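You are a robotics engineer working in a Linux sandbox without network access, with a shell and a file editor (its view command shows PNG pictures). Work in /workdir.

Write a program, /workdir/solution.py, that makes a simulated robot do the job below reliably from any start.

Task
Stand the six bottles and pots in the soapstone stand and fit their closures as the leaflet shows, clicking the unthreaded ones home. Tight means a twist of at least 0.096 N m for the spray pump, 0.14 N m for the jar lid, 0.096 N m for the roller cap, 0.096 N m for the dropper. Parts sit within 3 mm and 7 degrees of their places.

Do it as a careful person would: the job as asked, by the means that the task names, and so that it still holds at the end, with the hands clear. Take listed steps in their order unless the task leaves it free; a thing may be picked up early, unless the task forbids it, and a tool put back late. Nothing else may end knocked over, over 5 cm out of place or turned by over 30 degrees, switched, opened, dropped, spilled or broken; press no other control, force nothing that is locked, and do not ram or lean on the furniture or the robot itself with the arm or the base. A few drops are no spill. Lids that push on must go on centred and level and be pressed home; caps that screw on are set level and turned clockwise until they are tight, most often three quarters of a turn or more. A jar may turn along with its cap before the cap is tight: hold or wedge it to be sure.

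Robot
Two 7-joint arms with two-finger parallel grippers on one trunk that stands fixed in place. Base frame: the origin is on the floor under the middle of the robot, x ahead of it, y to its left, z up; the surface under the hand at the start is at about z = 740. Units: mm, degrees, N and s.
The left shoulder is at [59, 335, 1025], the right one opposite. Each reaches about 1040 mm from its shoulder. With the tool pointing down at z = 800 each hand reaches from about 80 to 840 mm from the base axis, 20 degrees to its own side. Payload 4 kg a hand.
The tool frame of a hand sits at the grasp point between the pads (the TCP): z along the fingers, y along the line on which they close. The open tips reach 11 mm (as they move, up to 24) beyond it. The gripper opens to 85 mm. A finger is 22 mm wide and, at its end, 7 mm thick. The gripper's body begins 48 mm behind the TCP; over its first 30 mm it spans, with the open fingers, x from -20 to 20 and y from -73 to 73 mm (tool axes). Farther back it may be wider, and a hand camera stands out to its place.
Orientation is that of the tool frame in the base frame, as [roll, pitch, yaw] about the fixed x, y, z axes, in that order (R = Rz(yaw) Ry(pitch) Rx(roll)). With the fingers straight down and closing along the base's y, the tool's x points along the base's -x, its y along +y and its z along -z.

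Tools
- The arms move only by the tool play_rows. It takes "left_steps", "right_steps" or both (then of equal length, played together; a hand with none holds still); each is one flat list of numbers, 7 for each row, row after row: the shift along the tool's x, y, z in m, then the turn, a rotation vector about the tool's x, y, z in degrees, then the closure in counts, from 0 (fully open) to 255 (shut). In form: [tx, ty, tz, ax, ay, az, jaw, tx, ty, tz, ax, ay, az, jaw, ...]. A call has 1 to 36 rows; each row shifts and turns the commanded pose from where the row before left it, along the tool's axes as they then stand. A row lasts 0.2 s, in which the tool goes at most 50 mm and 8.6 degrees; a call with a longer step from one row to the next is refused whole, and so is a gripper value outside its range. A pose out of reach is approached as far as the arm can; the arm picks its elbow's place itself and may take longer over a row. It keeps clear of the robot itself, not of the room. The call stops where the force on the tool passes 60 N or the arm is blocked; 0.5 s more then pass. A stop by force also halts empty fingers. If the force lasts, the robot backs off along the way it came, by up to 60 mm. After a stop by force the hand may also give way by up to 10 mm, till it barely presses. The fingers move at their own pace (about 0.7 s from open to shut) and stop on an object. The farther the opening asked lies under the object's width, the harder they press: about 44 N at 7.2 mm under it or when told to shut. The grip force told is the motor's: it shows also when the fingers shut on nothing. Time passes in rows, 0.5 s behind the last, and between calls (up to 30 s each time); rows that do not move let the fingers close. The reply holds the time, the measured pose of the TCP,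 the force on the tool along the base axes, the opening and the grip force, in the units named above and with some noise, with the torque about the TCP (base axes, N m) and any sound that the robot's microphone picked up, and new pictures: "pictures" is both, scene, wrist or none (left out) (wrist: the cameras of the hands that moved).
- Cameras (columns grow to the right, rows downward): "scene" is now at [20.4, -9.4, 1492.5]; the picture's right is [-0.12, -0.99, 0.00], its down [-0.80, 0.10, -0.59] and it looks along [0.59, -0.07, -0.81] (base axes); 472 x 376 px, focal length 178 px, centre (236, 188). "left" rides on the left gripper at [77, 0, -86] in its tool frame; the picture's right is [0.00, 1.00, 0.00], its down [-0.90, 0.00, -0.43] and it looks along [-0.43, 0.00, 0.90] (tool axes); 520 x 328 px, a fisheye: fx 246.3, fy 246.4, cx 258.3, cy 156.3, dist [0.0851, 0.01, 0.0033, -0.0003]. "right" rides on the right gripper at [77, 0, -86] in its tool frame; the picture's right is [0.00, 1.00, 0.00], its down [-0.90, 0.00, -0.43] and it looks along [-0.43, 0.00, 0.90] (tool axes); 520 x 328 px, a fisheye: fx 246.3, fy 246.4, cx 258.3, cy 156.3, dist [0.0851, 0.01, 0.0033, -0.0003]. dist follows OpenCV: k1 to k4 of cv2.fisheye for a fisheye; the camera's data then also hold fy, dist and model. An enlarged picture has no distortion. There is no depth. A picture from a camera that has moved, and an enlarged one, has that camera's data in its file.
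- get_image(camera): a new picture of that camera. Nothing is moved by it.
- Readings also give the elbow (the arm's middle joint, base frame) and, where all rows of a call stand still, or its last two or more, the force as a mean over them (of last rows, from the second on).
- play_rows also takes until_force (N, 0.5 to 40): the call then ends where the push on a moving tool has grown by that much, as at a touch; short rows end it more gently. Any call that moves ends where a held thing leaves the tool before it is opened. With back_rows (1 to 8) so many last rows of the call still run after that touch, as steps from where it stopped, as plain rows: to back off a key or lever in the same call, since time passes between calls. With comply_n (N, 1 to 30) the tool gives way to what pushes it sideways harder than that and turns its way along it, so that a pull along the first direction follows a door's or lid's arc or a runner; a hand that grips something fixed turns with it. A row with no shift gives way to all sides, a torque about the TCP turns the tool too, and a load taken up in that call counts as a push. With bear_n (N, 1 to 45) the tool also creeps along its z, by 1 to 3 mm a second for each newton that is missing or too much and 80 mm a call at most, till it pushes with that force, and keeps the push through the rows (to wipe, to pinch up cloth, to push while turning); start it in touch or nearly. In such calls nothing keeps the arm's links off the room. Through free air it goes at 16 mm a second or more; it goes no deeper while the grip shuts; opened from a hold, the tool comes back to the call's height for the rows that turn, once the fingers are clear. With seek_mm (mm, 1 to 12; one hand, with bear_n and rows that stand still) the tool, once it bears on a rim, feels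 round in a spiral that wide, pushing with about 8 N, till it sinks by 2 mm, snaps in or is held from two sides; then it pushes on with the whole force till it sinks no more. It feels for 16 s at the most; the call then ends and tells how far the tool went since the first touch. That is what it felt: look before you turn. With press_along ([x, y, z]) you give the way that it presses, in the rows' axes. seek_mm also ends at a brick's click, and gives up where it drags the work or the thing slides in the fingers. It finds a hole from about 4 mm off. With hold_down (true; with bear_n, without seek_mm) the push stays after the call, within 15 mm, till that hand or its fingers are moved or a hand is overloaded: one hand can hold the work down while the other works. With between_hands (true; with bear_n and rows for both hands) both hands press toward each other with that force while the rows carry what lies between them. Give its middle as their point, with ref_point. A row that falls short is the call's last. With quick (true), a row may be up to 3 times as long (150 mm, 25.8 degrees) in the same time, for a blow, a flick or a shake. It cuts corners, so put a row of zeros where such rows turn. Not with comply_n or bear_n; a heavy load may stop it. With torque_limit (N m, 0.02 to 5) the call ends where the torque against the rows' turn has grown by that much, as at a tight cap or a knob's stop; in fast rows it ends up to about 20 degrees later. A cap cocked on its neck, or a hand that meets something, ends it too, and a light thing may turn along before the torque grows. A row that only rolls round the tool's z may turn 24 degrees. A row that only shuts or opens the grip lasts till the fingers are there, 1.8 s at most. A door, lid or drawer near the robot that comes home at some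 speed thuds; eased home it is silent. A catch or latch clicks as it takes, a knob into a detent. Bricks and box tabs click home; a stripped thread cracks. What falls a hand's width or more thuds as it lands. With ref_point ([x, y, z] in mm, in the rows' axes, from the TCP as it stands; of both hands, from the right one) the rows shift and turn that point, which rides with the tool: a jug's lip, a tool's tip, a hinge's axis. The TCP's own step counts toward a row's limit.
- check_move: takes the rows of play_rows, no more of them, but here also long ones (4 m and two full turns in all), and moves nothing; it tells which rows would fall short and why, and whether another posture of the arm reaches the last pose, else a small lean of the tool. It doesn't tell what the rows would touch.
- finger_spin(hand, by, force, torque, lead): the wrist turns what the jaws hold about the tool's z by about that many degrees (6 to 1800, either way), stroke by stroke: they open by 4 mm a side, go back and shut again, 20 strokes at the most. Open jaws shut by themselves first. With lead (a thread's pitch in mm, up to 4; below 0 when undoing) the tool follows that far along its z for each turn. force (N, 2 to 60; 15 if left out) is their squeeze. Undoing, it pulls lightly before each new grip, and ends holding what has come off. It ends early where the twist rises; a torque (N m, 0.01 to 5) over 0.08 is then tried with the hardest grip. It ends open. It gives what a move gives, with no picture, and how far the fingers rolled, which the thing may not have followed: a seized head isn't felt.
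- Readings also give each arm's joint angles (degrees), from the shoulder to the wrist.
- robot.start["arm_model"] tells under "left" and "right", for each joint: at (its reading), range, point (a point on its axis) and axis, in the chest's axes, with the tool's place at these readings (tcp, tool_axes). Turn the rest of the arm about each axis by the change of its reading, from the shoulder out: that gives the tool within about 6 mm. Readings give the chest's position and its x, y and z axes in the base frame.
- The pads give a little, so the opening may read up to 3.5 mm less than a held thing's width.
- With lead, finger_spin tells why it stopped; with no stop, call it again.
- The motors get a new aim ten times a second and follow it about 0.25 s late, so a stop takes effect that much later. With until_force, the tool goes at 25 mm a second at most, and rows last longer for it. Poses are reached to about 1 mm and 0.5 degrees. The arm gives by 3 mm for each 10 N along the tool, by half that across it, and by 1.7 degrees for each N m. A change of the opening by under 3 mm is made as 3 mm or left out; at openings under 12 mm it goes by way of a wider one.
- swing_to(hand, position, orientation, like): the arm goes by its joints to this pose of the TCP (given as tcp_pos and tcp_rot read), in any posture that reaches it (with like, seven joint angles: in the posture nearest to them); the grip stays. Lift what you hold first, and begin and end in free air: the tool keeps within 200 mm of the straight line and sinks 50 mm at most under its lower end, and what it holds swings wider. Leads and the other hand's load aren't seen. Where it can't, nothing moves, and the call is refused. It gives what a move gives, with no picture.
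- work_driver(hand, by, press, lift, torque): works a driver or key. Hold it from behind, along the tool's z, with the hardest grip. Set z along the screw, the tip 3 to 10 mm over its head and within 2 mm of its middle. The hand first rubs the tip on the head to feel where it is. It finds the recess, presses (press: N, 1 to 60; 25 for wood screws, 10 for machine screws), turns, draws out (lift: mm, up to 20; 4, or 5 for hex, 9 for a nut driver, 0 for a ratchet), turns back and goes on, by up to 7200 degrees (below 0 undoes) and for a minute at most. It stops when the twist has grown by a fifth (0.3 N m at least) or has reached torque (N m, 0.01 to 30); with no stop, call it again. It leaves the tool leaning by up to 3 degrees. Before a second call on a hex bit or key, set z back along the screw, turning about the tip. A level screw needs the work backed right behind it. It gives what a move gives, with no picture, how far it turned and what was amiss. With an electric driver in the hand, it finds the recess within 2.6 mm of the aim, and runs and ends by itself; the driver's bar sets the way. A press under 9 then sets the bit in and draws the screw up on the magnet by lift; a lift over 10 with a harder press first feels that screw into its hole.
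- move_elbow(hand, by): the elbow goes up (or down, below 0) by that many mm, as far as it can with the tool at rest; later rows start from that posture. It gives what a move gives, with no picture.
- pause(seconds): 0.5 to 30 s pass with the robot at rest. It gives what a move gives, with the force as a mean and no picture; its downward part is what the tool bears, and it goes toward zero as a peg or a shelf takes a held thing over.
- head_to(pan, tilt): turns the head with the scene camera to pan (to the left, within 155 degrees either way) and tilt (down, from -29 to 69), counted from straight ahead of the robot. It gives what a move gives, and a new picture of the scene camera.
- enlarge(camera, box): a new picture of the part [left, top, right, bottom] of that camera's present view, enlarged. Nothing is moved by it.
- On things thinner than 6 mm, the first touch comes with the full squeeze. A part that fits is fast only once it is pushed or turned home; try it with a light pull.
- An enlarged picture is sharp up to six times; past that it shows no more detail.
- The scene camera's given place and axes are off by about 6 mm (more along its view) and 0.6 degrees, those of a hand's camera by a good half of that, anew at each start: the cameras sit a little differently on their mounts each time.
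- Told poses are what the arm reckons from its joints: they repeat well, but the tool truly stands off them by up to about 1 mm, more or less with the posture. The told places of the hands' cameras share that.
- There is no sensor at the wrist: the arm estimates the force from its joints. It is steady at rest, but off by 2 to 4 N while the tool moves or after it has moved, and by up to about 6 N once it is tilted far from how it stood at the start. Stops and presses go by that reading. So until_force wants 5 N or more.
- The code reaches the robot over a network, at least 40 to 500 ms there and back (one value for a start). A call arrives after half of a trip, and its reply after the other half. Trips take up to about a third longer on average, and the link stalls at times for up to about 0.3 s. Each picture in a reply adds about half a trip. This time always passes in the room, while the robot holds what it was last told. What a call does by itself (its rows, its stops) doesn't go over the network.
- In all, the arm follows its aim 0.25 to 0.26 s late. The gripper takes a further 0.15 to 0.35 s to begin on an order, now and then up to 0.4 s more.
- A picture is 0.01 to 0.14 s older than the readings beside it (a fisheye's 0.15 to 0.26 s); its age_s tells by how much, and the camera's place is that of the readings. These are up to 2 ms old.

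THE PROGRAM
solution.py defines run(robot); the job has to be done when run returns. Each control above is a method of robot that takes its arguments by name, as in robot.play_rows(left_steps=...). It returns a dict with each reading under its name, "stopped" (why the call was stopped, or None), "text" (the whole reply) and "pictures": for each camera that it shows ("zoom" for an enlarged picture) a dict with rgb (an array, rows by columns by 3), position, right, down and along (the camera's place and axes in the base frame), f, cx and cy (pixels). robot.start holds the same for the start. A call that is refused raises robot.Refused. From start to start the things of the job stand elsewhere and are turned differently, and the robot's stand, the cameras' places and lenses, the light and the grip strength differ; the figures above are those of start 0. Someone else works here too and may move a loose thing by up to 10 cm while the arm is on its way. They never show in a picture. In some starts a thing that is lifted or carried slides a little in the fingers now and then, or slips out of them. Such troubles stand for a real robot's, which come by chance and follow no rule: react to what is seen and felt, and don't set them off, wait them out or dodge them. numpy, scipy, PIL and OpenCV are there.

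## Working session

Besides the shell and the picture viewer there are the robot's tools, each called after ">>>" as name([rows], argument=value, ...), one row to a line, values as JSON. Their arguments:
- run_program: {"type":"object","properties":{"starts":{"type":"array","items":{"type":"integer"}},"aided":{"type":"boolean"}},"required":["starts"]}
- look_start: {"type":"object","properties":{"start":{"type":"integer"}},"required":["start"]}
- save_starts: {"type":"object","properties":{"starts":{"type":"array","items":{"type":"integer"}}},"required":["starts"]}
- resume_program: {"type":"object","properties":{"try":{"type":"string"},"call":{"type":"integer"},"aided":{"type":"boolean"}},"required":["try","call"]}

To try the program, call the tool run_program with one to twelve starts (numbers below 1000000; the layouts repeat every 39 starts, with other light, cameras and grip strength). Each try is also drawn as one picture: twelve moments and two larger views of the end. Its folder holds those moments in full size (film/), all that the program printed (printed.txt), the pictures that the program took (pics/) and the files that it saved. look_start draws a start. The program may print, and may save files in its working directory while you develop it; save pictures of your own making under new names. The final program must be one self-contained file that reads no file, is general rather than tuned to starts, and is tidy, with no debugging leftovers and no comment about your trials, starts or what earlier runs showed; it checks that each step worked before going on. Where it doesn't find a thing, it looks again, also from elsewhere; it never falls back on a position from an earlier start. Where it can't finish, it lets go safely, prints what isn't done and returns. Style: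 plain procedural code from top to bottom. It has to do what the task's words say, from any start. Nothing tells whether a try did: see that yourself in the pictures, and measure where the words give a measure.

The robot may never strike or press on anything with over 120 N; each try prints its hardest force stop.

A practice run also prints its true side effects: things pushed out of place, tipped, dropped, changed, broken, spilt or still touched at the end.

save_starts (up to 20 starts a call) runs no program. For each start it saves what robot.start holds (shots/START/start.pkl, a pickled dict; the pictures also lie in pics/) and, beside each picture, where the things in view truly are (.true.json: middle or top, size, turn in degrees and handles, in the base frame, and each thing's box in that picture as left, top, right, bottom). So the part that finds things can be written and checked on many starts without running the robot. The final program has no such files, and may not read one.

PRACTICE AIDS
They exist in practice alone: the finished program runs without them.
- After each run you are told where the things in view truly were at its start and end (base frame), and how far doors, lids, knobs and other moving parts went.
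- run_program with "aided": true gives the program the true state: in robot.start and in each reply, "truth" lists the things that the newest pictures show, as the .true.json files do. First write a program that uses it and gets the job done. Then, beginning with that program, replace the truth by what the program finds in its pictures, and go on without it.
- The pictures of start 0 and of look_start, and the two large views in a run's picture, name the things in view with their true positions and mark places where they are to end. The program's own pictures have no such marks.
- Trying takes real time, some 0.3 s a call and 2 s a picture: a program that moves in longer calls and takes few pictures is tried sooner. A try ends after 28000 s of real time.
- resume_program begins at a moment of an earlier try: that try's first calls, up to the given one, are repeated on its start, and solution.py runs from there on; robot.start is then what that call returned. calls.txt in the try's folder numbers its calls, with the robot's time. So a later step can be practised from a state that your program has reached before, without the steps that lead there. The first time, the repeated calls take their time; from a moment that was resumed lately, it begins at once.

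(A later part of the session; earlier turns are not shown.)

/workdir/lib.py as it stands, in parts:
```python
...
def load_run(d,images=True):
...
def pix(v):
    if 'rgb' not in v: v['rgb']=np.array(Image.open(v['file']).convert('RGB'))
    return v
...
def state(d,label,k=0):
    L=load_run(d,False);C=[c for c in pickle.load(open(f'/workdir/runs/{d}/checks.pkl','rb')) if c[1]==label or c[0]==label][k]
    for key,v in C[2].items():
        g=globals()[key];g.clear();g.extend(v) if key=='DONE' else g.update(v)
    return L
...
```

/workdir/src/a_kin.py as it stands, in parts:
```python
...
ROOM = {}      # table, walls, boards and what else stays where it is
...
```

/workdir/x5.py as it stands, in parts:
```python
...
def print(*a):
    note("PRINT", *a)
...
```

```bash
cd /workdir && cat src/h_track.py
```

```text
def close_views(hand, centre, radius, count, skip=(), distance=215, facing=UP):
    """Enlarged views of a place from several directions, all more or less toward a given one."""
    engage(hand)
    mount = CAMERAS[hand]["mount"][:3, 3]
    rays = [turn(UP * side) @ turn([0, slant, 0]) @ UP for side in range(0, 360, 30) for slant in (18, 32, 44)]
    hidden = np.array([blocked(ball(centre, radius / 2)[:5], np.tile(distance * ray, (5, 1)), obstacles(skip=skip)).mean()
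                       for ray in rays])
    grips = [hand_down(yaw, lean) for yaw in range(0, 360, 30) for lean in (0, 20, 40)]
    poses = np.array([frame(grip, centre + distance * ray - grip @ mount) for ray in rays for grip in grips])
    rays, hidden = np.repeat(rays, len(grips), axis=0), np.repeat(hidden, len(grips))
    pixels = lens_pixels(hand, (ball(centre, radius) - poses[:, None, :3, 3]) @ poses[:, :3, :3])
    usable = np.nonzero(((pixels > [45, 6]) & (pixels < [475, 196])).all(axis=(1, 2)) & (rays @ facing > 0.35))[0]
    prisms = obstacles(hand)
    usable = usable[nearest(poses[usable], carried(hand), prisms).min(axis=1) > 22]
    poses, rays, hidden = poses[usable], rays[usable], hidden[usable]
    joints, cost = best_postures(hand, poses, angles(hand), prisms)
    cost += 5 * hidden + np.abs(rays[:, 2] - 0.82) * 3
    views, apart = [], np.full(len(poses), 55.0)
    for _ in range(count + 3):
        price = cost + np.abs(joints - angles(hand)).max(axis=1) / 45 - apart / 9
        if len(views) == count or not np.isfinite(price).any():
            break
        k = price.argmin()
        cost[k] = np.inf
        try:
            travel(hand, poses[k], joints[k])
        except Setback:
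            cost[np.abs(joints - joints[k]).max(axis=1) < 25] += 3
            continue
        settle()
        views.append(photograph(hand, ball(centre, radius)))
        apart = np.minimum(apart, np.degrees(np.arccos(np.clip(rays @ rays[k], -1, 1))))
    if len(views) < 2:
        raise Setback(f"the {hand} hand can't look at {centre.round()}")
    return views


def nearer_hand(place):
    """The hand to use at a place: the one that is out already, if it reaches well."""
    def span(hand):
        return np.linalg.norm(place[:2] - ARMS[hand]["point"][1, :2])

    busy = [hand for hand in HANDS if np.linalg.norm(tool(hand)[:3, 3] - REST[hand]) > 20 and span(hand) < 700]
    return min(busy or HANDS, key=span)


def bounds(name, pose):
    """Middle and radius of a ball round a thing."""
    shape = PARTS[name]
    return placed(pose, UP * shape["height"] / 2), np.hypot(shape["height"] / 2, 1.1 * shape["radius"])


def lettering(name, pose, views):
    """How much a bottle's side -y looks lettered; not a number if the views hardly show it."""
    half, top = PARTS[name]["radius"], PARTS[name]["rings"][2, 0]
    patch = np.stack(np.broadcast_arrays(np.linspace(-0.5, 0.5, 30) * half, -half, np.linspace(0.56, 0.86, 20)[:, None] * top), axis=-1)
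    points = placed(pose, patch).reshape(-1, 3)
    total = weight = 0.0
    for view in views:
        eye, pixels = view["pose"][:3, 3], project(view, points)
        shown = inside(view, pixels) & ~blocked(points, eye - points, screens(view, name))
        facing = max(0, -pose[:3, 1] @ unit(eye - points.mean(axis=0)) - 0.15) * (shown.mean() > 0.8)
        grey = np.log(sample(colours(view), pixels)[:, 0].reshape(20, 30) / np.float32(16) + 10)
        strokes = np.abs(grey - cv2.blur(grey, (7, 1))) > 0.05
        total += facing * (strokes.mean() + 0.5 * likeness("label", hues(view, pixels)).mean())
        weight += facing
    return total / weight if weight > 0.08 else np.nan


def turned_to_label(name, pose, views):
    """The pose of a standing bottle, turned so that its label is on the side -y; unseen sides are looked at if need be."""
    sides = [pose @ frame(turn(UP * spin), [0, 0, 0]) for spin in range(0, 360, 90)]
    centre, radius = bounds(name, pose)
    scores = [lettering(name, side, views) for side in sides]
    for k, facing in enumerate(-side[:3, 1] for side in sides):
        if np.isnan(scores[k]) and np.nan_to_num(scores).max() < 0.42:
            try:
                views = views + close_views(nearer_hand(centre), centre, radius + 12, 2, [name, "stand"], facing=facing)
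            except Setback:
                continue
            scores = [lettering(name, side, views) for side in sides]
    note("label", name, np.array(scores))
    return sides[np.nan_to_num(scores, nan=0.38).argmax()]


def plausible(name):
    """The merit from which a part counts as seen."""
    return 0.1 if name in MIRRORING else 0.18


def forget(name):
    LAST[name] = placed(POSES.pop(name), PARTS[name]["middle"])


def grounded(name, pose):
    """A part's pose put right in height, if it is all but on the ground."""
    ground = np.array([ROOM["fixtures"][key] for key in ("table", *ROOM["boards"])] + part_prisms("stand", POSES["stand"]))
    gap = prism_distance(placed(pose, PARTS[name]["skin"]), ground).min()
    lying = -4 < gap < (0 if name in SLEEVED and pose[2, 2] > 0.9 else 3)
    return shifted(pose, UP * (np.clip(gap, -0.7, 0.7) - gap)) if lying else pose


def inspect(name):
    """Look closely at a loose part where it is thought to be and note its best pose there; returns the merit."""
    centre, radius = bounds(name, POSES[name])
    views = close_views(nearer_hand(centre), centre, radius + 12, 4, [name])
    found = [refined(name, POSES[name], views), search_at(name, placed(POSES[name], PARTS[name]["middle"]), views, count=8)]
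    if SLEEVED.get(name) in POSES and np.linalg.norm(POSES[SLEEVED[name]][:2, 3] - centre[:2]) < 12:
        found.append(search_sleeve(name, views))
    score, pose = max(found, key=lambda pair: pair[0])
    note("inspect", name, score, pose, [f[0] for f in found])
    POSES[name] = grounded(name, pose)
    if name in LABELLED and score > plausible(name) and pose[2, 2] > 0.9:
        POSES[name] = turned_to_label(name, POSES[name], views)
    return score


def review(views):
    """Forget the loose parts that some views don't show where they were, and look in them for all that is missing."""
    for name in [name for name in GRIPS if name in POSES and name not in DONE]:
        shown = views_of(POSES[name][:3, 3], views, 5)
        if sum(match_edges(name, POSES[name], view, 1)["seen"] for view in shown) > 2.5 and \
                refined(name, POSES[name], shown)[0] < 0.4 * plausible(name):
            note("review drops", name)
            forget(name)
    return search([name for name in PARTS if name not in POSES], views)


def confirm(name, doubts, tried):
    """Look closely at the places where a part may be, adding them to those tried; True once it is seen."""
    poses = [POSES.pop(name)] if name in POSES else []
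    for pose in poses + [pose for part, pose in doubts if part == name][:3]:
        if all(np.linalg.norm(bounds(name, pose)[0] - bounds(name, earlier)[0]) > 10 for _, earlier in tried):
            POSES[name] = pose
            try:
                score = inspect(name)
            except Setback:
                score = 0.0
            if score > 1.4 * plausible(name):
                return True
            tried.append((score, POSES.pop(name)))
    return False


def hunt(name, doubts=()):
    """Look for a part: round where it was last known, then all over the table, and again from other sides."""
    tried = []
    if confirm(name, doubts, tried):
        return
    for yaw in [None] * (name in LAST) + [35, -35, 0]:
        if yaw is None:
            place = np.array([*LAST[name][:2], ROOM["top"] + 20])
            views = close_views(nearer_hand(place), place, 118, 5, distance=345)
        else:
            views = [view for hand in HANDS for view in survey(hand, yaw)]
        doubts = review(views)
        note("hunt", name, yaw, POSES.get(name), [pose for part, pose in doubts if part == name])
        if confirm(name, doubts, tried):
            return
        score, pose = max(tried, key=lambda pair: pair[0], default=(0, None))
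        if yaw is not None and score > plausible(name):
            POSES[name] = pose
            return
    raise Setback(f"the {name} is nowhere to be seen")


def locate(name):
    """Make sure of a loose part's pose."""
    if name in POSES and inspect(name) < plausible(name):
        forget(name)
    if name not in POSES:
        hunt(name)


def check_stand():
    """See that the stand is where it was; if it isn't, look for it nearby and note that all in it has moved along."""
    def sought(pose, shown):
        pose = fit("stand", pose, shown, (14, 9, 5, 2.5, 1.2), (15, 15, 0.2, 0.02, 0.02, 8))
        return support("stand", pose, shown)[0], pose

    was = POSES["stand"]
    views = close_views(nearer_hand(was[:3, 3]), was[:3, 3], 135, 3, ["stand", *DONE], 400)
    score, pose = sought(was, views)
    if score < 0.5:
        steps = range(-100, 101, 20)
        seeds = [was @ frame(turn(UP * spin), [x, y, 0]) for x, y, spin in itertools.product(steps, steps, (0, -12, 12))]
        likely = sorted((sought(seed, views[:1]) for seed in seeds), key=lambda pair: -pair[0])[:12]
        score, pose = max((sought(seed, views) for _, seed in likely), key=lambda pair: pair[0])
    note("stand", score, pose, was)
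    if score > 0.5 and np.linalg.norm(corners(pose, STAND["half"]) - corners(was, STAND["half"]), axis=1).max() > 3:
        POSES.update({name: pose @ inverse(was) @ POSES[name] for name in ["stand", *DONE]})


def check_table(place):
    """Look over the half of the table round a place: its board may have slid, with all that is on it."""
    key, was = min(ROOM["boards"].items(), key=lambda entry: abs(entry[1][1, 3] - place[1]))
    views = survey("left" if was[1, 3] > ROOM["boards"][1 - key][1, 3] else "right")
    pose = seen_board(was, views)
    note("board", support("board", pose, views), support("board", was, views), pose[:3, 3] - was[:3, 3], turn_between(was, pose))
    moved = np.linalg.norm(corners(pose, BOARD["half"]) - corners(was, BOARD["half"]), axis=1).max()
    if moved > 2.5 and support("board", pose, views)[0] > support("board", was, views)[0]:
        POSES.update({name: pose @ inverse(was) @ POSES[name] for name in POSES
                      if name in PARTS and is_over(placed(POSES[name], PARTS[name]["middle"]), was, BOARD["half"])})
        note_board(key, pose)
    review(views)


def look_over(pan):
    """Find the table, calibrate both hands' cameras and find all things."""
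    for hand in HANDS[::-1]:
        rest(hand)
    views = look_round(pan)
    find_room(views)
    POSES.clear()
    POSES["stand"] = spot_stand(views)[1]
    views = []
    for hand in HANDS:
        engage(hand)
        close, wide = stand_views(hand), survey(hand)
        calibrate(hand, close + wide)
        views += wide
    measure_room(views)
    find_towel(views)
    del ROOM["fixtures"]["unseen things"]
    doubts = search(list(PARTS), views)
    note("missing", [name for name in PARTS if name not in POSES])
    for name in [*SLEEVES, *GRIPS]:
        if name not in POSES:
            confirm(name, doubts, [])
    if any(name not in POSES for name in PARTS):
        doubts = review([view for hand in HANDS[::-1] for view in survey(hand, -35)])
        for name in [*SLEEVES, *GRIPS]:
            if name not in POSES:
                confirm(name, doubts, [])
```

```bash
cd /workdir && cat > t95.py <<'E'
exec(open('lib.py').read())
ims=[]
for d,ks in (('027_start79',(191,193,220,253,255,256)),('027_start116',(96,98,125,158,160,186))):
    L=load_run(d,False);row=[]
    for k in ks:
        v=pix(L['views'][k]);row.append(cv2.resize(v['rgb'],(330,330)))
    ims.append(np.hstack(row[:4]));ims.append(np.hstack(row[4:]+[np.zeros_like(row[0])]*2))
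    state(d,'begin roller ball insert');print(d,ROOM['fixtures']['leaflet'].round(1),{k:v[:3,3] for k,v in ROOM['boards'].items()},list(ROOM['fixtures']), list(ROOM))
Image.fromarray(np.vstack(ims)).save('/tmp/a.png')
E
python3 t95.py; grep -n "LEAFLET" src/*.py | cut -c1-200
```

```text
027_start79 [  1.   -0.    0.2   0.    1.    0.   -0.2  -0.    1.  818.3 -92.4 875.4  10.  212.  170.    0. ] {0: array([ 612.42, -412.35,  749.86]), 1: array([613.52, 187.75, 750.09])} ['trunk', 'table', 'shelf', 'back wall', 'left wall', 'window sill', 'leaflet', "leaflet's foot", "leaflet's prop", 0, 1, 'towel 0', 'towel 1', 'towel 2', 'towel 3', 'towel 4', 'towel 5', 'towel 6', 'towel 7', 'towel 8', 'towel 9', 'towel 10', 'towel 11', 'towel 12', 'towel 13'] ['top', 'boards', 'berths', 'fixtures', 'low', 'high', 'leaflet']
027_start116 [  1.    0.    0.2  -0.    1.   -0.   -0.2   0.    1.  872.  -62.6 875.3  10.  212.  170.    0. ] {0: array([662.63, 239.03, 750.1 ]), 1: array([ 662.59, -361.79,  749.86])} ['trunk', 'table', 'shelf', 'back wall', 'left wall', 'window sill', 'leaflet', "leaflet's foot", "leaflet's prop", 0, 1, 'towel 0', 'towel 1', 'towel 2', 'towel 3', 'towel 4', 'towel 5', 'towel 6', 'towel 7', 'towel 8', 'towel 9', 'towel 10', 'towel 11', 'towel 12', 'towel 13'] ['top', 'boards', 'berths', 'fixtures', 'low', 'high', 'leaflet']
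src/b_shapes.py:78:LEAFLET = {"half": 210, "high": 310, "lean": 12}
src/e_room.py:27:    face, half = foot @ frame(turn([0, LEAFLET["lean"], 0]), [0, 0, 0]), LEAFLET["half"] + margin
src/e_room.py:28:    for name, pose, depth, wide, high in (("leaflet", face, 8, half, LEAFLET["high"]), ("leaflet's foot", foot, 100, half, 4),
src/e_room.py:29:                                          ("leaflet's prop", face, 60, half - 80, LEAFLET["high"])):
src/f_edges.py:13:        side = np.linspace(4, 60, 20)[:, None] * (turn([0, LEAFLET["lean"], 0]) @ UP)
src/f_edges.py:14:        foot = np.linspace(-0.95, 0.95, 80)[:, None] * [0, LEAFLET["half"], 0]
src/f_edges.py:15:        points = np.r_[foot, side + [0, LEAFLET["half"], 0], side - [0, LEAFLET["half"], 0]]
src/g_find.py:283:    free = (behind < 0) | (np.abs(aside) > LEAFLET["half"] + 0.6 * behind)
```

View /tmp/a.png

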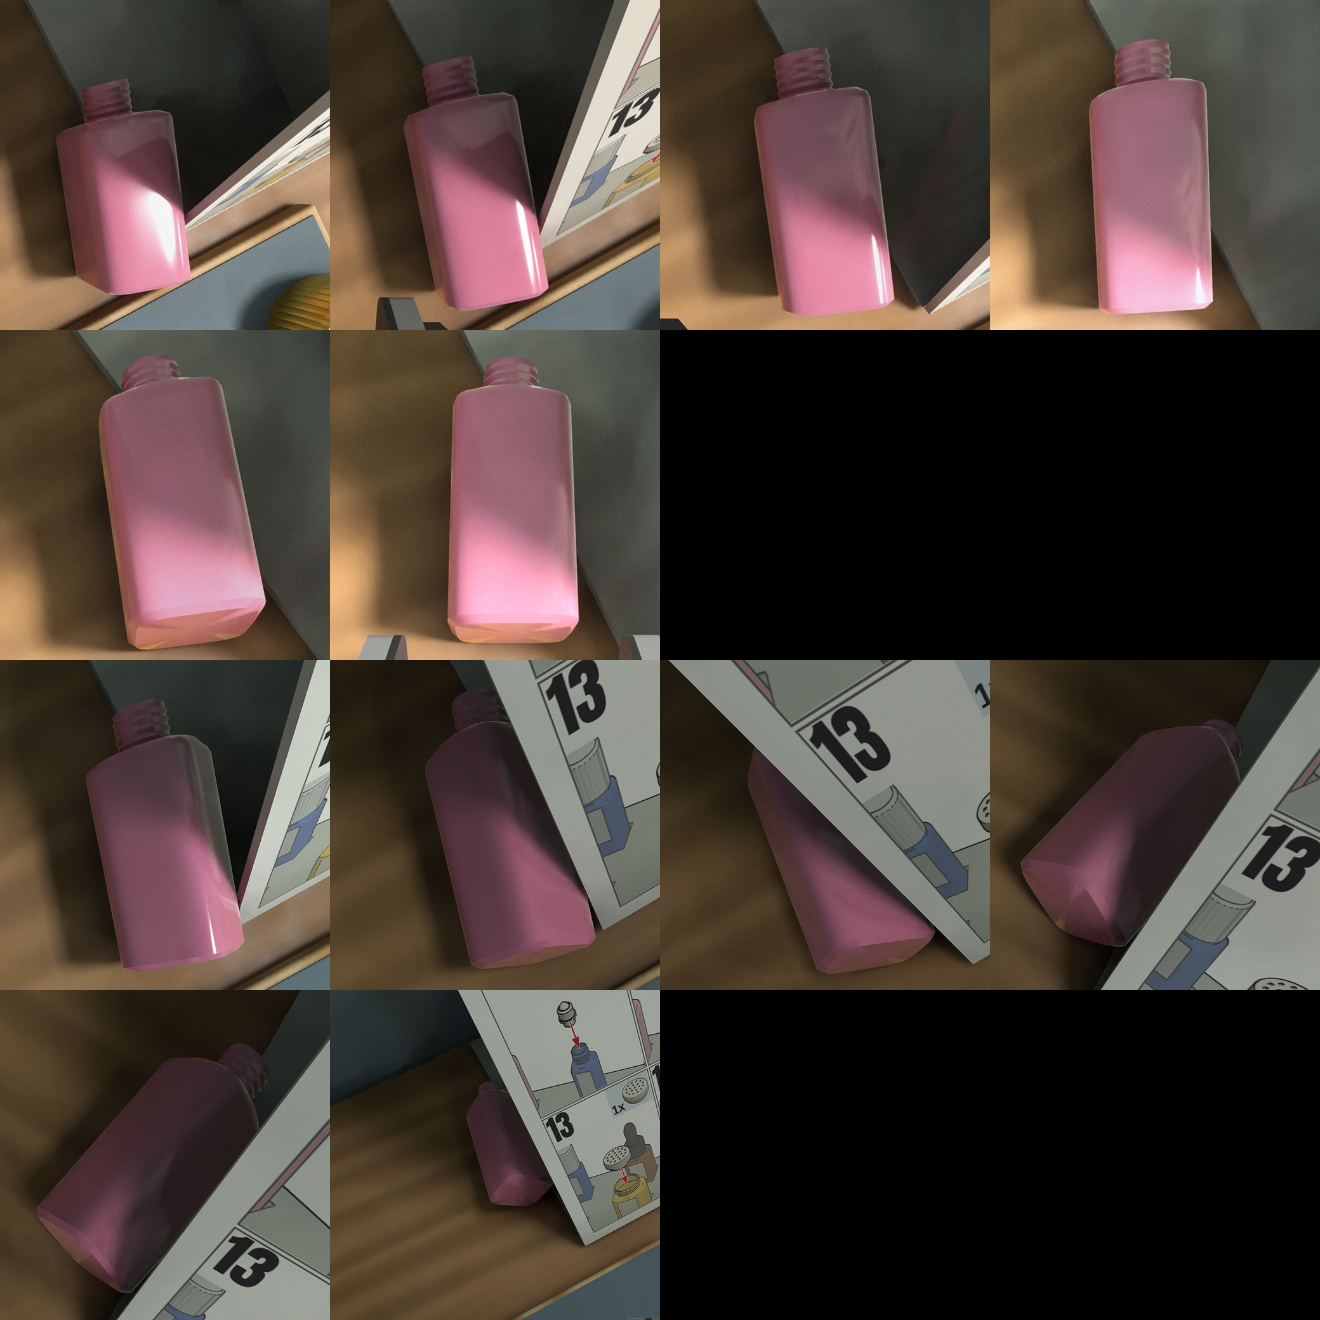

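```bash
cd /workdir && grep -n -E "^(65[5-9]|660) " runs/027_start79/trace.txt | cut -c1-260; echo; awk '/begin spray pump/{f=1} f' runs/027_start92/notes.txt | grep -v PRINT | cut -c1-190 | head -50
```

```text
237:655 1071.1 play l {'until_force': 9} [833.3 161.1 785.4] F[-2.6 -1.3 -0.9] w43.2/43 g0.2 J[   3.   63.    1.   68.  113.  -28. -108.]  
238:656 1072.4 play l  [833.3 161.1 785.8] F[-2.6 -1.3 -0.6] w36.0/32 g20.6 J[   3.   63.    1.   68.  113.  -28. -108.]  
239:657 1073.8 play l  [833.2 160.2 810.9] F[-1.2 -1.4 -0.2] w32.0/32 g0.0 J[   5.   60.    4.   68.  114.  -30. -111.]  stopped in row 3 (left hand): the held thing left the tool; the commanded pose is now the measured one
240:659 1076.5 play l  [833.2 160.3 810.9] F[-1.2 -1.2 -0.2] w0.0/0 g34.1 J[   5.   60.    4.   68.  114.  -30. -111.]  
241:660 1080.9 play l {'until_force': 15} [833.6 160.4 869.5] F[-1.6 -1.8 -0.8] w0.0/0 g33.3 J[   7.   56.    9.   67.  118.  -36. -118.]  

555 879s v188 CHECKPOINT begin spray pump
649 970s v234 hunt spray pump 35 None (<[ 788.6 -298.5  753. ] t90.0> <[523.8 -61.4 746.5] t85.7>)
662 1016s v238 inspect spray pump 0.08 <[ 788.9 -297.5  753. ] t90.0> (0.08 -0.09)
676 1037s v242 inspect spray pump 0.01 <[ 539.2 -202.6  742.5] t82.9> (-0.18 0.01)
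763 1127s v284 hunt spray pump -35 None (<[ 532.  -196.9  745.1] t84.4> <[ 788.6 -294.1  752.8] t90.0>)
863 1255s v332 hunt spray pump 0 None (<[ 788.4 -237.1  753.3] t90.0> <[ 788.5 -241.5  753.3] t90.0> <[ 788.6 -233.6  752.9] t90.0> <[785.5  79.4 752.6] t89.9>)
875 1300s v336 inspect spray pump 0.09 <[ 788.9 -236.2  752.2] t89.9> (0.09 -0.09)
887 1317s v340 inspect spray pump 0.07 <[ 789.  -234.3  752.3] t89.9> (0.07 -0.10)
887 1317s v340 SETBACK spray pump the spray pump is nowhere to be seen
897 1335s v343 stand 0.94 <[ 593.2 -129.3  762.6] t0.0> <[ 592.1 -129.8  762.6] t0.0>
897 1335s v343 CHECKPOINT begin spray pump
992 1434s v389 hunt spray pump 35 None (<[ 788.6 -296.   753. ] t90.0> <[524.4 -61.5 745.1] t84.7>)
1004 1478s v393 inspect spray pump 0.08 <[ 788.7 -296.7  753.1] t90.0> (0.08 -0.08)
1016 1495s v397 inspect spray pump -0.05 <[ 542.5 -196.3  744.2] t84.7> (-0.14 -0.05)
1102 1587s v439 hunt spray pump -35 None (<[ 788.6 -187.8  752.9] t90.0> <[ 788.6 -187.9  752.7] t90.0>)
1114 1634s v443 inspect spray pump 0.07 <[ 788.7 -198.9  753. ] t90.0> (0.06 0.07)
1125 1651s v447 inspect spray pump 0.08 <[ 789.  -190.2  752.1] t89.8> (0.08 -0.06)
1225 1754s v495 hunt spray pump 0 None (<[ 788.4 -236.9  752.9] t90.0> <[ 788.  -235.8  753.3] t90.1>)
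1238 1798s v499 inspect spray pump 0.00 <[ 788.8 -236.7  752.8] t90.0> (0.00 -0.10)
1250 1814s v503 inspect spray pump 0.10 <[ 788.9 -236.2  752.6] t90.0> (0.10 0.04)
1250 1814s v503 SETBACK spray pump the spray pump is nowhere to be seen
1260 1832s v506 stand 0.94 <[ 593.1 -129.3  762.8] t0.0> <[ 592.1 -129.8  762.6] t0.0>
1260 1832s v506 CHECKPOINT begin spray pump
1357 1929s v552 hunt spray pump 35 None (<[ 788.8 -299.   753. ] t90.0>)
1369 1973s v556 inspect spray pump 0.09 <[ 788.6 -297.6  753. ] t90.0> (0.09 -0.06)
1455 2061s v598 hunt spray pump -35 None (<[ 788.5 -279.4  753. ] t90.0> <[ 788.4 -191.5  753. ] t90.0> <[ 531.2 -196.9  744.9] t84.3>)
1467 2106s v602 inspect spray pump 0.03 <[ 789.2 -279.1  752.8] t89.9> (0.03 -0.03)
1479 2125s v606 inspect spray pump -0.02 <[ 531.6 -196.1  741.7] t82.9> (-0.02 -0.05)
1578 2219s v654 hunt spray pump 0 None (<[ 788.6 -280.7  753.3] t90.1> <[ 788.4 -236.8  753.3] t90.0> <[785.5  73.2 752.6] t89.9>)
1590 2265s v658 inspect spray pump 0.08 <[ 788.8 -236.5  752.8] t90.0> (0.08 -0.09)
1603 2290s v662 inspect spray pump -0.02 <[786.   72.2 752.4] t89.9> (-0.02 -0.03)
1603 2290s v662 SETBACK spray pump the spray pump is nowhere to be seen
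1615 2314s v665 stand 0.94 <[ 593.3 -129.2  762.7] t0.0> <[ 592.1 -129.8  762.6] t0.0>
1615 2314s v665 CHECKPOINT begin roller ball insert
1627 2331s v669 inspect roller ball insert 0.71 <[429.4 223.9 749.2] t100.1> (0.71 0.70)
1627 2331s v669 plan roller ball insert l c13.5 w17 pl13 pick50 put50 tipz7 None
1634 2352s v670 last look roller ball insert 0.48 [ 0.1  -1.15  0.01] [-0.05 -0.    0.01]
1635 2356s v670 arrive [0.03 0.08 0.59] [-0.01  0.    0.26]
1636 2357s v670 grip roller ball insert 17.00 16.00 37.00 (1.50 -0.80 1.40)
1639 2359s v671 hold roller ball insert 0.39 0.39 [ 0.11 -0.49  0.21] [ 0.02 -0.19 -0.02] 16.00
1646 2379s v672 hold roller ball insert 0.29 0.29 [-0.83 -0.06 -0.48] [ 0.    0.16 -0.  ] 16.00
1646 2379s v672 seat roller ball insert (0.65 0.30) [-0.27  0.22 -0.03] [ 0.01 -0.   -0.  ]
1648 2384s v672 down [ 0.57 -0.35  2.12] [ 1.1 -1.3  2.7] 16.00 False
1648 2384s v672 CHECKPOINT down roller ball insert
1649 2386s v672   press 9 [-0.4 -0.3 -0.2] [ 0.5 -0.2  7.6] False
1650 2387s v672   press 15 [ 0.4 -0.6 -0.6] [-0.6 -0.7 13.4] False
1651 2388s v672   press 5 [-0.4  0.3 -0.1] [ 1.5 -2.   7.2] False
1651 2388s v672 pressed [0.23 0.03 1.95] [ 1.5 -2.   7.2] 16.00 False
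1665 2408s v675   stack [0.23 0.09 0.  ]
1665 2408s v675 seated roller ball insert 0.56 (0.13 0.87 0.36) 
```

```bash
cd /workdir && grep -E "SETBACK|CHECKPOINT begin|ERROR" runs/027_start96/notes.txt | cut -c1-190 | head -60
```

```text
315 437s v132 CHECKPOINT begin almond oil bottle
363 516s v144 CHECKPOINT begin roller bottle
382 547s v149 SETBACK roller bottle the roller bottle is not where it was
438 611s v174 CHECKPOINT begin roller bottle
518 772s v191 CHECKPOINT begin rose water bottle
635 969s v215 CHECKPOINT begin powder shaker
686 1046s v227 CHECKPOINT begin kohl pot
856 1274s v293 CHECKPOINT begin cream jar
897 1338s v303 CHECKPOINT begin spray pump
976 1547s v317 CHECKPOINT begin spray nozzle
1027 1626s v327 CHECKPOINT begin spray cap
1078 1708s v337 SETBACK spray cap the spray cap does not sit right
1133 1762s v362 CHECKPOINT begin spray cap
1171 1822s v371 SETBACK spray cap the spray cap does not go in
1235 1888s v397 CHECKPOINT begin spray cap
1572 2273s v548 SETBACK spray cap the spray cap is nowhere to be seen
1582 2299s v551 CHECKPOINT begin roller ball insert
1653 2423s v564 CHECKPOINT begin roller cap
1675 2466s v569 SETBACK roller cap the left hand did not get there: stopped in row 3 (left hand): the held thing left the tool; the commanded pose is now the measured one
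1689 2495s v572 CHECKPOINT begin roller cap
2012 2860s v723 SETBACK roller cap the roller cap is nowhere to be seen
2021 2898s v726 CHECKPOINT begin roller cap
2342 3269s v874 SETBACK roller cap the roller cap is nowhere to be seen
2352 3311s v877 CHECKPOINT begin dropper
2538 3664s v940 SETBACK dropper the dropper is not in its place
2548 3681s v943 CHECKPOINT begin dropper
2904 4127s v1102 SETBACK dropper the dropper is nowhere to be seen
2913 4164s v1105 CHECKPOINT begin dropper
3270 4604s v1264 SETBACK dropper the dropper is nowhere to be seen
3279 4641s v1267 CHECKPOINT begin inner disc
3359 4753s v1280 CHECKPOINT begin jar lid
3679 5130s v1427 SETBACK jar lid the jar lid is nowhere to be seen
3688 5166s v1430 CHECKPOINT begin jar lid
4004 5518s v1577 SETBACK jar lid the jar lid is nowhere to be seen
4013 5560s v1580 CHECKPOINT begin jar lid
4328 5906s v1727 SETBACK jar lid the jar lid is nowhere to be seen
4337 5936s v1730 CHECKPOINT begin kohl stick
4803 6685s v1918 SETBACK kohl stick there is no way to grip the kohl stick
4860 6749s v1945 CHECKPOINT begin kohl stick
5514 7702s v2221 SETBACK kohl stick there is no way to grip the kohl stick
5571 7767s v2248 CHECKPOINT begin kohl stick
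6000 8476s v2421 SETBACK kohl stick there is no way to grip the kohl stick
6057 8543s v2448 CHECKPOINT begin sifter
6104 8623s v2458 CHECKPOINT begin shaker cap
```

```bash
cd /workdir && awk '/begin spray pump/{f=1} f' runs/027_start96/notes.txt | grep -v PRINT | cut -c1-170 | head -95
```

```text
897 1338s v303 CHECKPOINT begin spray pump
909 1356s v307 inspect spray pump 0.70 <[750.4  76.1 762.7] t89.6> (0.70 0.70)
909 1356s v307 plan spray pump l c13.9 w26 pl13 pick21 put75 tipz76 None
913 1365s v308 last look spray pump 0.68 [ 0.07  0.09 -0.01] [-0.02  0.02 -0.  ]
914 1368s v308 arrive [-0.3   0.27 -0.7 ] [-0.13  0.06  0.24]
915 1370s v308 grip spray pump 26.00 25.90 18.30 (1.00 -0.40 1.50)
918 1372s v309 hold spray pump 0.62 0.62 [ 0.17 -0.23  0.13] [ 0.05 -0.36 -0.17] 25.90
925 1386s v310 hold spray pump 0.43 0.43 [-0.7   0.17  0.06] [ 0.   -0.16 -0.  ] 25.90
925 1386s v310 seat spray pump (0.40 0.59) [-0.04 -0.33  0.03] [0.   0.01 0.  ]
929 1394s v311 hold spray pump 0.18 0.18 [-0.44  0.34 -0.18] [-0.01 -0.29  0.03] 25.90
929 1394s v311 seat spray pump (0.45 0.69) [ 0.34  0.03 -0.02] [-0.   -0.01 -0.  ]
930 1399s v311 down [ 1.75 -0.61  6.52] [2.9 1.9 1.7] 25.90 False
930 1399s v311 CHECKPOINT down spray pump
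943 1421s v314   stack [-0.02 -0.58 -0.  ]
943 1421s v314 seated spray pump 0.22 (2.34 4.25 7.08) 
943 1421s v314 upright spray pump right 0.00 120 [26. 59.  0. 37. -0. 84.  4.]
947 1438s v314   spin 120.00 2 [-0.87 -0.81  1.54] 
949 1450s v314   spin 120.00 2 [-0.65 -2.19  2.74] 
951 1462s v314   spin 120.00 2 [-0.35 -1.32  3.14] 
953 1475s v314   spin 120.00 2 [-1.04 -0.91  4.04] 
955 1487s v314   spin 120.00 2 [-0.58 -1.92  5.24] 
957 1499s v314   spin 120.00 2 [-1.22 -2.4   6.14] 
959 1514s v314   spin 2.00 2 [0.43 0.74 5.04] the twist at the wrist rose to the torque asked for
961 1528s v314   spin 2.00 2 [ 0.41 -0.42  4.24] the twist at the wrist rose to the torque asked for
962 1529s v314 screwed spray pump 724.00 2
976 1547s v317   stack [0.8  0.69 0.  ]
976 1547s v317 seated spray pump 0.29 (0.24 -0.57 0.14) 
976 1547s v317 CHECKPOINT begin spray nozzle
990 1573s v321 inspect spray nozzle 0.77 <[603.2 305.9 750.2] t0.0> (0.77 0.77)
990 1573s v321 plan spray nozzle l c4.1 w15 pl13 pick10 put10 tipz6 None
994 1580s v322 last look spray nozzle 0.52 [ 0.31  0.08 -0.03] [0.02 0.01 0.  ]
995 1583s v322 arrive [ 0.26 -0.08  0.57] [ 0.1  -0.   -0.14]
996 1584s v322 grip spray nozzle 15.00 14.80 48.10 (3.50 0.50 -0.60)
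999 1586s v323 hold spray nozzle 0.30 0.30 [-0.17  0.27  0.04] [-0.   -0.07 -0.  ] 14.80
1005 1594s v324 hold spray nozzle 0.37 0.37 [0.18 0.17 0.35] [-0.   -0.17 -0.  ] 14.80
1005 1594s v324 seat spray nozzle (0.77 0.66) [ 1.6  -0.52 -0.01] [ 0. -0.  0.]
1007 1598s v324 down [ 0.6  -0.25  5.02] [ 0.9 -0.3 -0.5] 14.80 False
1007 1598s v324 CHECKPOINT down spray nozzle
1008 1600s v324   press 9 [ 0.9 -0.5 -0.2] [-0.3  0.7  8.4] False
1009 1601s v324   press 15 [ 0.3 -0.1 -1.6] [ 0.5  1.2 12.2] False
1010 1602s v324   press 22 [ 0.2  0.  -2.5] [-0.5  2.4 18.7] False
1011 1603s v324    heard: snap
1011 1603s v324   press 30 [-0.1  0.2 -5.5] [-0.4  1.5 27.5] True
1012 1604s v324   press 21 [ 0.1  0.1 -5.4] [-0.2  1.2 21.5] True
1013 1606s v324   press 12 [ 0.1  0.  -5.3] [ 0.7  0.8 14.5] True
1014 1607s v324   press 5 [-0.5  0.3 -5.2] [ 2.7 -0.3  7.3] True
1014 1607s v324 pressed [ 0.37 -0.12 -0.14] [ 2.7 -0.3  7.3] 14.80 True
1027 1626s v327   stack [ 0.02 -0.51 -0.  ]
1027 1626s v327 seated spray nozzle 0.34 (2.57 -0.60 1.32) 
1027 1626s v327 CHECKPOINT begin spray cap
1041 1650s v331 inspect spray cap 0.68 <[738.3  33.9 740.4] t0.1> (0.68 0.68)
1041 1650s v331 plan spray cap l c2.2 w26 pl13 pick10 put10 tipz12 None
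1045 1657s v332 last look spray cap 0.60 [-0.25  0.03  0.1 ] [-0.02 -0.06  0.  ]
1046 1660s v332 arrive [ 0.02 -0.28 -0.55] [ 0.15 -0.19  0.13]
1047 1662s v332 grip spray cap 26.00 25.90 18.40 (0.30 1.00 0.00)
1050 1664s v333 hold spray cap 0.55 0.55 [ 0.49 -0.28  0.02] [ 0.03 -0.23  0.01] 25.90
1055 1674s v334 hold spray cap 0.54 0.54 [0.61 0.   0.14] [ 0.03 -0.23  0.  ] 25.90
1055 1674s v334 seat spray cap (0.83 0.58) [ 0.78  0.2  -0.  ] [ 0.01 -0.01  0.  ]
1057 1681s v334 down [ 0.96 -0.93  2.21] [-0.9  0.1  1.5] 25.90 False
1057 1681s v334 CHECKPOINT down spray cap
1058 1682s v334   press 9 [-0.2 -0.1 -0.1] [-0.1 -0.1  7.3] False
1059 1683s v334   press 15 [ 0.8 -0.7 -2.1] [-0.7  0.4 11.6] False
1061 1686s v334   press 22 [ 0.9 -0.6 -2.5] [-1.7  1.4 20.1] False
1062 1687s v334    heard: snap
1062 1687s v334   press 30 [ 0.3 -0.2 -3.7] [-0.8  1.8 25.7] True
1063 1688s v334   press 21 [ 0.3 -0.3 -3.6] [ 0.   1.3 21.1] True
1064 1689s v334   press 12 [ 0.5 -0.3 -3.5] [ 1.2  0.4 13.5] True
1065 1690s v334   press 5 [-0.2 -0.1 -3.6] [2.9 0.3 5.8] True
1065 1690s v334 pressed [ 1.11 -1.11 -1.38] [2.9 0.3 5.8] 25.60 True
1078 1708s v337   stack [ 0.45  0.12 -0.  ]
1078 1708s v337 seated spray cap 0.50 (4.14 0.16 0.41) 
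1078 1708s v337 SETBACK spray cap the spray cap does not sit right
1087 1720s v340 stand 0.65 <[ 623.5 -109.1  763.1] t0.0> <[ 625.  -107.7  763.1] t0.0>
1133 1762s v362 board (0.47 5.46) (0.45 5.46) [0.3  0.17 0.05] [ 0.01  0.   -0.07]
1133 1762s v362 CHECKPOINT begin spray cap
1146 1783s v366 inspect spray cap 0.32 <[659.2 -26.1 840.5] t1.6> (0.32 0.29)
1146 1783s v366 plan spray cap r c0.8 w26 pl13 pick2 put0 tipz7 None
1150 1792s v367 last look spray cap 0.51 [ 2.63 -0.08 -0.12] [-0.06  0.02  0.  ]
1151 1795s v367 arrive [-0.46 -0.4   0.03] [ 0.3   0.06 -0.3 ]
1152 1796s v367 grip spray cap 26.00 25.90 18.90 (-0.50 1.30 1.00)
1155 1799s v368 hold spray cap 0.39 0.39 [-0.18 -0.52 -0.22] [0.02 0.15 0.  ] 25.90
1158 1802s v369 hold spray cap 0.40 0.40 [-0.02 -0.58  0.18] [ 0.03 -0.2  -0.  ] 25.90
1158 1802s v369 seat spray cap (0.06 0.66) [ 0.02 -0.11  0.  ] [ 0. -0. -0.]
1160 1808s v369 down [ 0.77  0.46 13.27] [-0.2  2.1  1.8] 25.90 False
1163 1810s v370 hold spray cap 0.39 0.39 [ 0.01 -0.42 -0.04] [0.02 0.01 0.  ] 25.90
1163 1810s v370 seat spray cap (0.12 0.52) [ 0.85  0.35 -0.02] [0.01 0.   0.  ]
1165 1814s v370 down [ 0.66  0.86 13.21] [0.1 1.3 2.4] 25.90 False
1168 1816s v371 hold spray cap 0.37 0.37 [-0.07 -0.42 -0.04] [ 0.02 -0.15  0.  ] 25.90
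1168 1816s v371 seat spray cap (0.16 0.53) [ 0.75  0.43 -0.02] [0.01 0.   0.  ]
1170 1821s v371 down [ 0.36 -0.09 13.22] [-0.8  0.2  3.2] 25.60 False
1171 1822s v371 SETBACK spray cap the spray cap does not go in
1176 1829s v372 hold spray cap 0.41 0.41 [-0.67 -0.44 -0.1 ] [-0.  -0.6 -0. ] 25.60
1179 1834s v372 put down 23.84 [ 1.    0.13 11.82]
1190 1848s v375 stand 0.64 <[ 622.4 -108.6  763.2] t0.0> <[ 625.  -107.7  763.1] t0.0>
1235 1888s v397 board (0.49 5.45) (0.48 5.46) [0.39 0.02 0.08] [ 0.    0.   -0.04]
```

View /workdir/runs/027_start96/film.png

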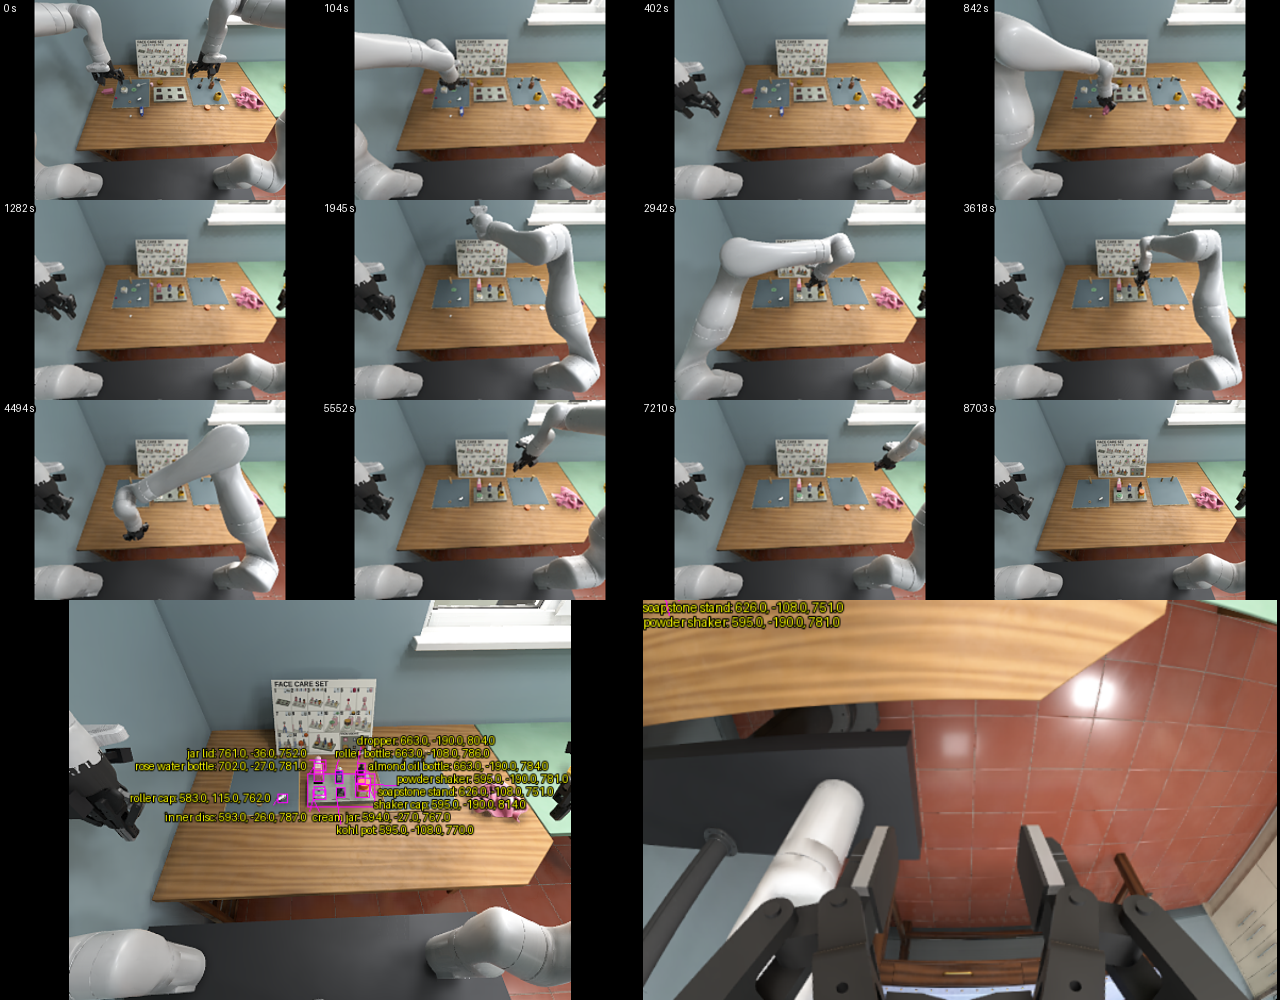

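```bash
cd /workdir && cat src/g_look.py; head -12 runs/027_start96/notes.txt | cut -c1-200; grep -h -E "^[0-9]+ [0-9]+s v[0-9]+ (cal|room)" runs/027_start*/notes.txt | cut -c1-200 | head -30
```

```text
def corners(pose, half):
    return placed(pose, [[x * half[0], y * half[1], 0] for x in (-1, 1) for y in (-1, 1)])


def stand_views(hand):
    """Views of the stand from sides and distances as unlike as the hand can reach."""
    centre = POSES["stand"][:3, 3]
    poses = np.array([viewpoint(hand, centre + turn(UP * yaw) @ [0, aside, 0], distance, yaw, lean)
                      for yaw in range(0, 360, 30) for lean in (-10, 20, 50)
                      for distance, aside in ((260, 0), (340, 80), (340, -80))])
    prisms = obstacles(hand)
    joints, cost = best_postures(hand, poses, angles(hand), prisms)
    usable = np.nonzero((cost < 3) & (nearest(poses, carried(hand), prisms).min(axis=1) > 16))[0]
    traits = np.c_[poses[:, :3, 0], 1.5 * poses[:, :3, 2], (poses[:, :3, 3] - centre) / 200]
    chosen = list(usable[np.argsort(cost[usable])[:1]])
    while 0 < len(chosen) < min(7, len(usable)):
        novelty = np.linalg.norm(traits[usable, None] - traits[chosen], axis=2).min(axis=1)
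        chosen.append(usable[np.argmax(novelty / (3 + cost[usable]))])
    views = []
    for k in sorted(chosen, key=lambda k: joints[k, 6] + joints[k, 4]):
        try:
            travel(hand, poses[k], joints[k])
        except Setback:
            continue
        settle()
        views.append(photograph(hand, corners(POSES["stand"], np.add(STAND["half"], 12))))
    return views


def calibrate(hand, views):
    """Measure how the hand's camera sits on its mount, and how it shows the stand's colour."""
    sightings, shades = [], []
    for view in views:
        if match_edges("stand", POSES["stand"], view, 2)["seen"] < 0.7:
            continue
        seeds = [(0, 0, 0)] if sightings else itertools.product((0, 180), (0, -18, 18), (0, -18, 18))
        tries = [POSES["stand"] @ frame(turn(UP * spin), [x, y, 0]) for spin, x, y in seeds]
        tries = [fit("stand", pose, [view], (14, 10, 6, 3), (15, 15, 4, 0.5, 0.5, 8)) for pose in tries]
        pose = max(tries, key=lambda guess: support("stand", guess, [view])[0])
        pose = fit("stand", pose, [view], (3, 2, 1.5, 1), (10, 10, 10, 2, 2, 2))
        if support("stand", pose, [view])[0] > 0.6:
            POSES["stand"] = level(pose)
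            sightings.append((view["told"], inverse(view["pose"]) @ pose))
            pixels = project(view, placed(pose, [[x, y, 0] for x in (-42, -38, 38, 42) for y in range(-50, 60, 5)]))
            shades.append(sample(view["rgb"], pixels[inside(view, pixels)]))
    if len(sightings) < 4:
        raise Setback(f"the {hand} camera does not see the stand well")

    def errors_of(values):
        fix, stand = frame(turn(values[3:6]), values[:3]), POSES["stand"] @ frame(turn(UP * values[9]), values[6:9])
        errors = [values[:6] / [2.5, 2.5, 5, 0.35, 0.35, 0.35]]
        for told, seen in sightings:
            pose = told @ fix @ seen
            errors += [(pose[:3, 3] - stand[:3, 3]) / 0.4, turn_between(stand, pose) / [0.15, 0.15, 0.07]]
        return np.concatenate(errors)

    values = optimize.least_squares(errors_of, np.zeros(10), loss="soft_l1", f_scale=1.5).x
    CAMERAS[hand].update(fix=frame(turn(values[3:6]), values[:3]), white=np.median(tint(np.concatenate(shades)), axis=0))
    POSES["stand"] = POSES["stand"] @ frame(turn(UP * values[9]), values[6:9])
    for view in views:
        view["pose"] = view["told"] @ CAMERAS[hand]["fix"]


def level(pose):
    return frame(turn(UP * np.degrees(np.arctan2(pose[1, 0], pose[0, 0]))), pose[:3, 3])


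def survey(hand, yaw=0):
    """Overlapping views from above of the hand's half of the table."""
    engage(hand)
    middle = np.mean([pose[:3, 3] for pose in ROOM["boards"].values()], axis=0)
    side = 1 if hand == "left" else -1
    views = []
    for column, y in enumerate(middle[1] + side * np.array([40, 235, 430])):
        for x in (middle[0] + np.array([-290, -150, -10, 110]))[::-1 if column % 2 else 1]:
            target = np.array([x, min(y, ROOM["high"][1] - 150), ROOM["top"]])
            try:
                travel(hand, viewpoint(hand, target, 350, yaw, np.interp(x, [330, 450], [8, 25])))
            except Setback:
                continue
            settle()
            views += [snap(hand, [left, 20, left + 170, 190]) for left in (93, 253)]
    return views


def seen_board(rough, views):
    return fit("board", rough, views, (30, 20, 12, 6, 3, 1.5), (30, 30, 0.1, 0.03, 0.03, 3))


def measure_room(views):
    """Correct by the hands' views where the boards, the walls and the leaflet are."""
    drift = np.zeros(3)
    for key, rough in ROOM["boards"].items():
        note_board(key, seen_board(rough, views))
        drift[:2] += (ROOM["boards"][key] - rough)[:2, 3] / 2
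    for name in ("back wall", "left wall", "window sill"):
        ROOM["fixtures"][name][9:12] += drift
    ROOM.update(low=ROOM["low"] + drift[:2], high=ROOM["high"] + drift[:2])
    foot = fit("leaflet", shifted(ROOM["leaflet"], drift), views, (30, 20, 12, 6, 3, 1.5), (30, 30, 0.1, 0.05, 0.05, 2))
    note_leaflet(foot, 2 if support("leaflet", foot, views)[0] > 0.15 else 12)


def look_round(pan):
    """The head camera's views of the table, with the head turned on by some angle."""
    ahead, tilt = NOW["head pan, tilt"]
    whole = make_view(call("head_to", pan=ahead + pan, tilt=tilt)["pictures"]["scene"])
    views = [whole]
    for y in (300, -100, -500):
        pixels = project(whole, ball(np.array([600, y, ROOM["top"]]), 330)[[0, 1, 3, 4]])
        box = np.clip([pixels.min(axis=0), pixels.max(axis=0)], 0, whole["rgb"].shape[1::-1])
        views.append(make_view(call("enlarge", camera="scene", box=box.astype(int).ravel().tolist())["pictures"]["zoom"]))
    return views


def begin(robot):
    LINK["robot"] = robot
    NOW.update(robot.start)
    learn_arms(robot.start)
    learn_cameras(robot.start)
    for shape in PARTS.values():
        prepare_shape(shape)
    ROOM.update(top=TABLE, boards={}, berths={}, fixtures={"trunk": block([-200, -200, 0], [90, 200, 1600]),
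                                                           "table": block([150, -2000, 0], [2000, 2000, TABLE + 150]),
                                                           "shelf": block([-500, -2000, SHELF], [2000, 2000, 2500])})
    JAWS.update(left=85, right=85)
    for hand in HANDS:
        note_berth(hand)
154 210s v64 missing (almond oil bottle kohl stick shaker cap ring)
166 256s v68 inspect almond oil bottle 0.18 <[ 683.2 -448.8  749.4] t0.2> (0.05 0.18)
166 256s v68 label almond oil bottle [0.   0.61 0.   0.02]
178 271s v72 inspect kohl stick 0.28 <[ 806.3 -329.   750.3] t95.4> (0.28 0.28)
190 285s v76 inspect shaker cap 0.30 <[ 490.1 -371.4  740.2] t0.0> (0.30 0.30)
289 369s v124 review drops dropper
302 418s v128 inspect dropper 0.20 <[ 745.1 -593.7  767.3] t94.2> (0.20 0.20)
315 437s v132 inspect dropper -0.33 <[230.8 122.6 752.5] t90.0> (-0.43 -0.33)
315 437s v132 CHECKPOINT begin almond oil bottle
327 456s v136 inspect almond oil bottle 0.33 <[ 682.2 -448.1  749.6] t0.1> (0.33 0.33)
333 468s v138 label almond oil bottle [0.   0.66 0.01 0.  ]
333 468s v138 plan almond oil bottle r c0.9 w32 pl13 pick0 put0 tipz17 None
```

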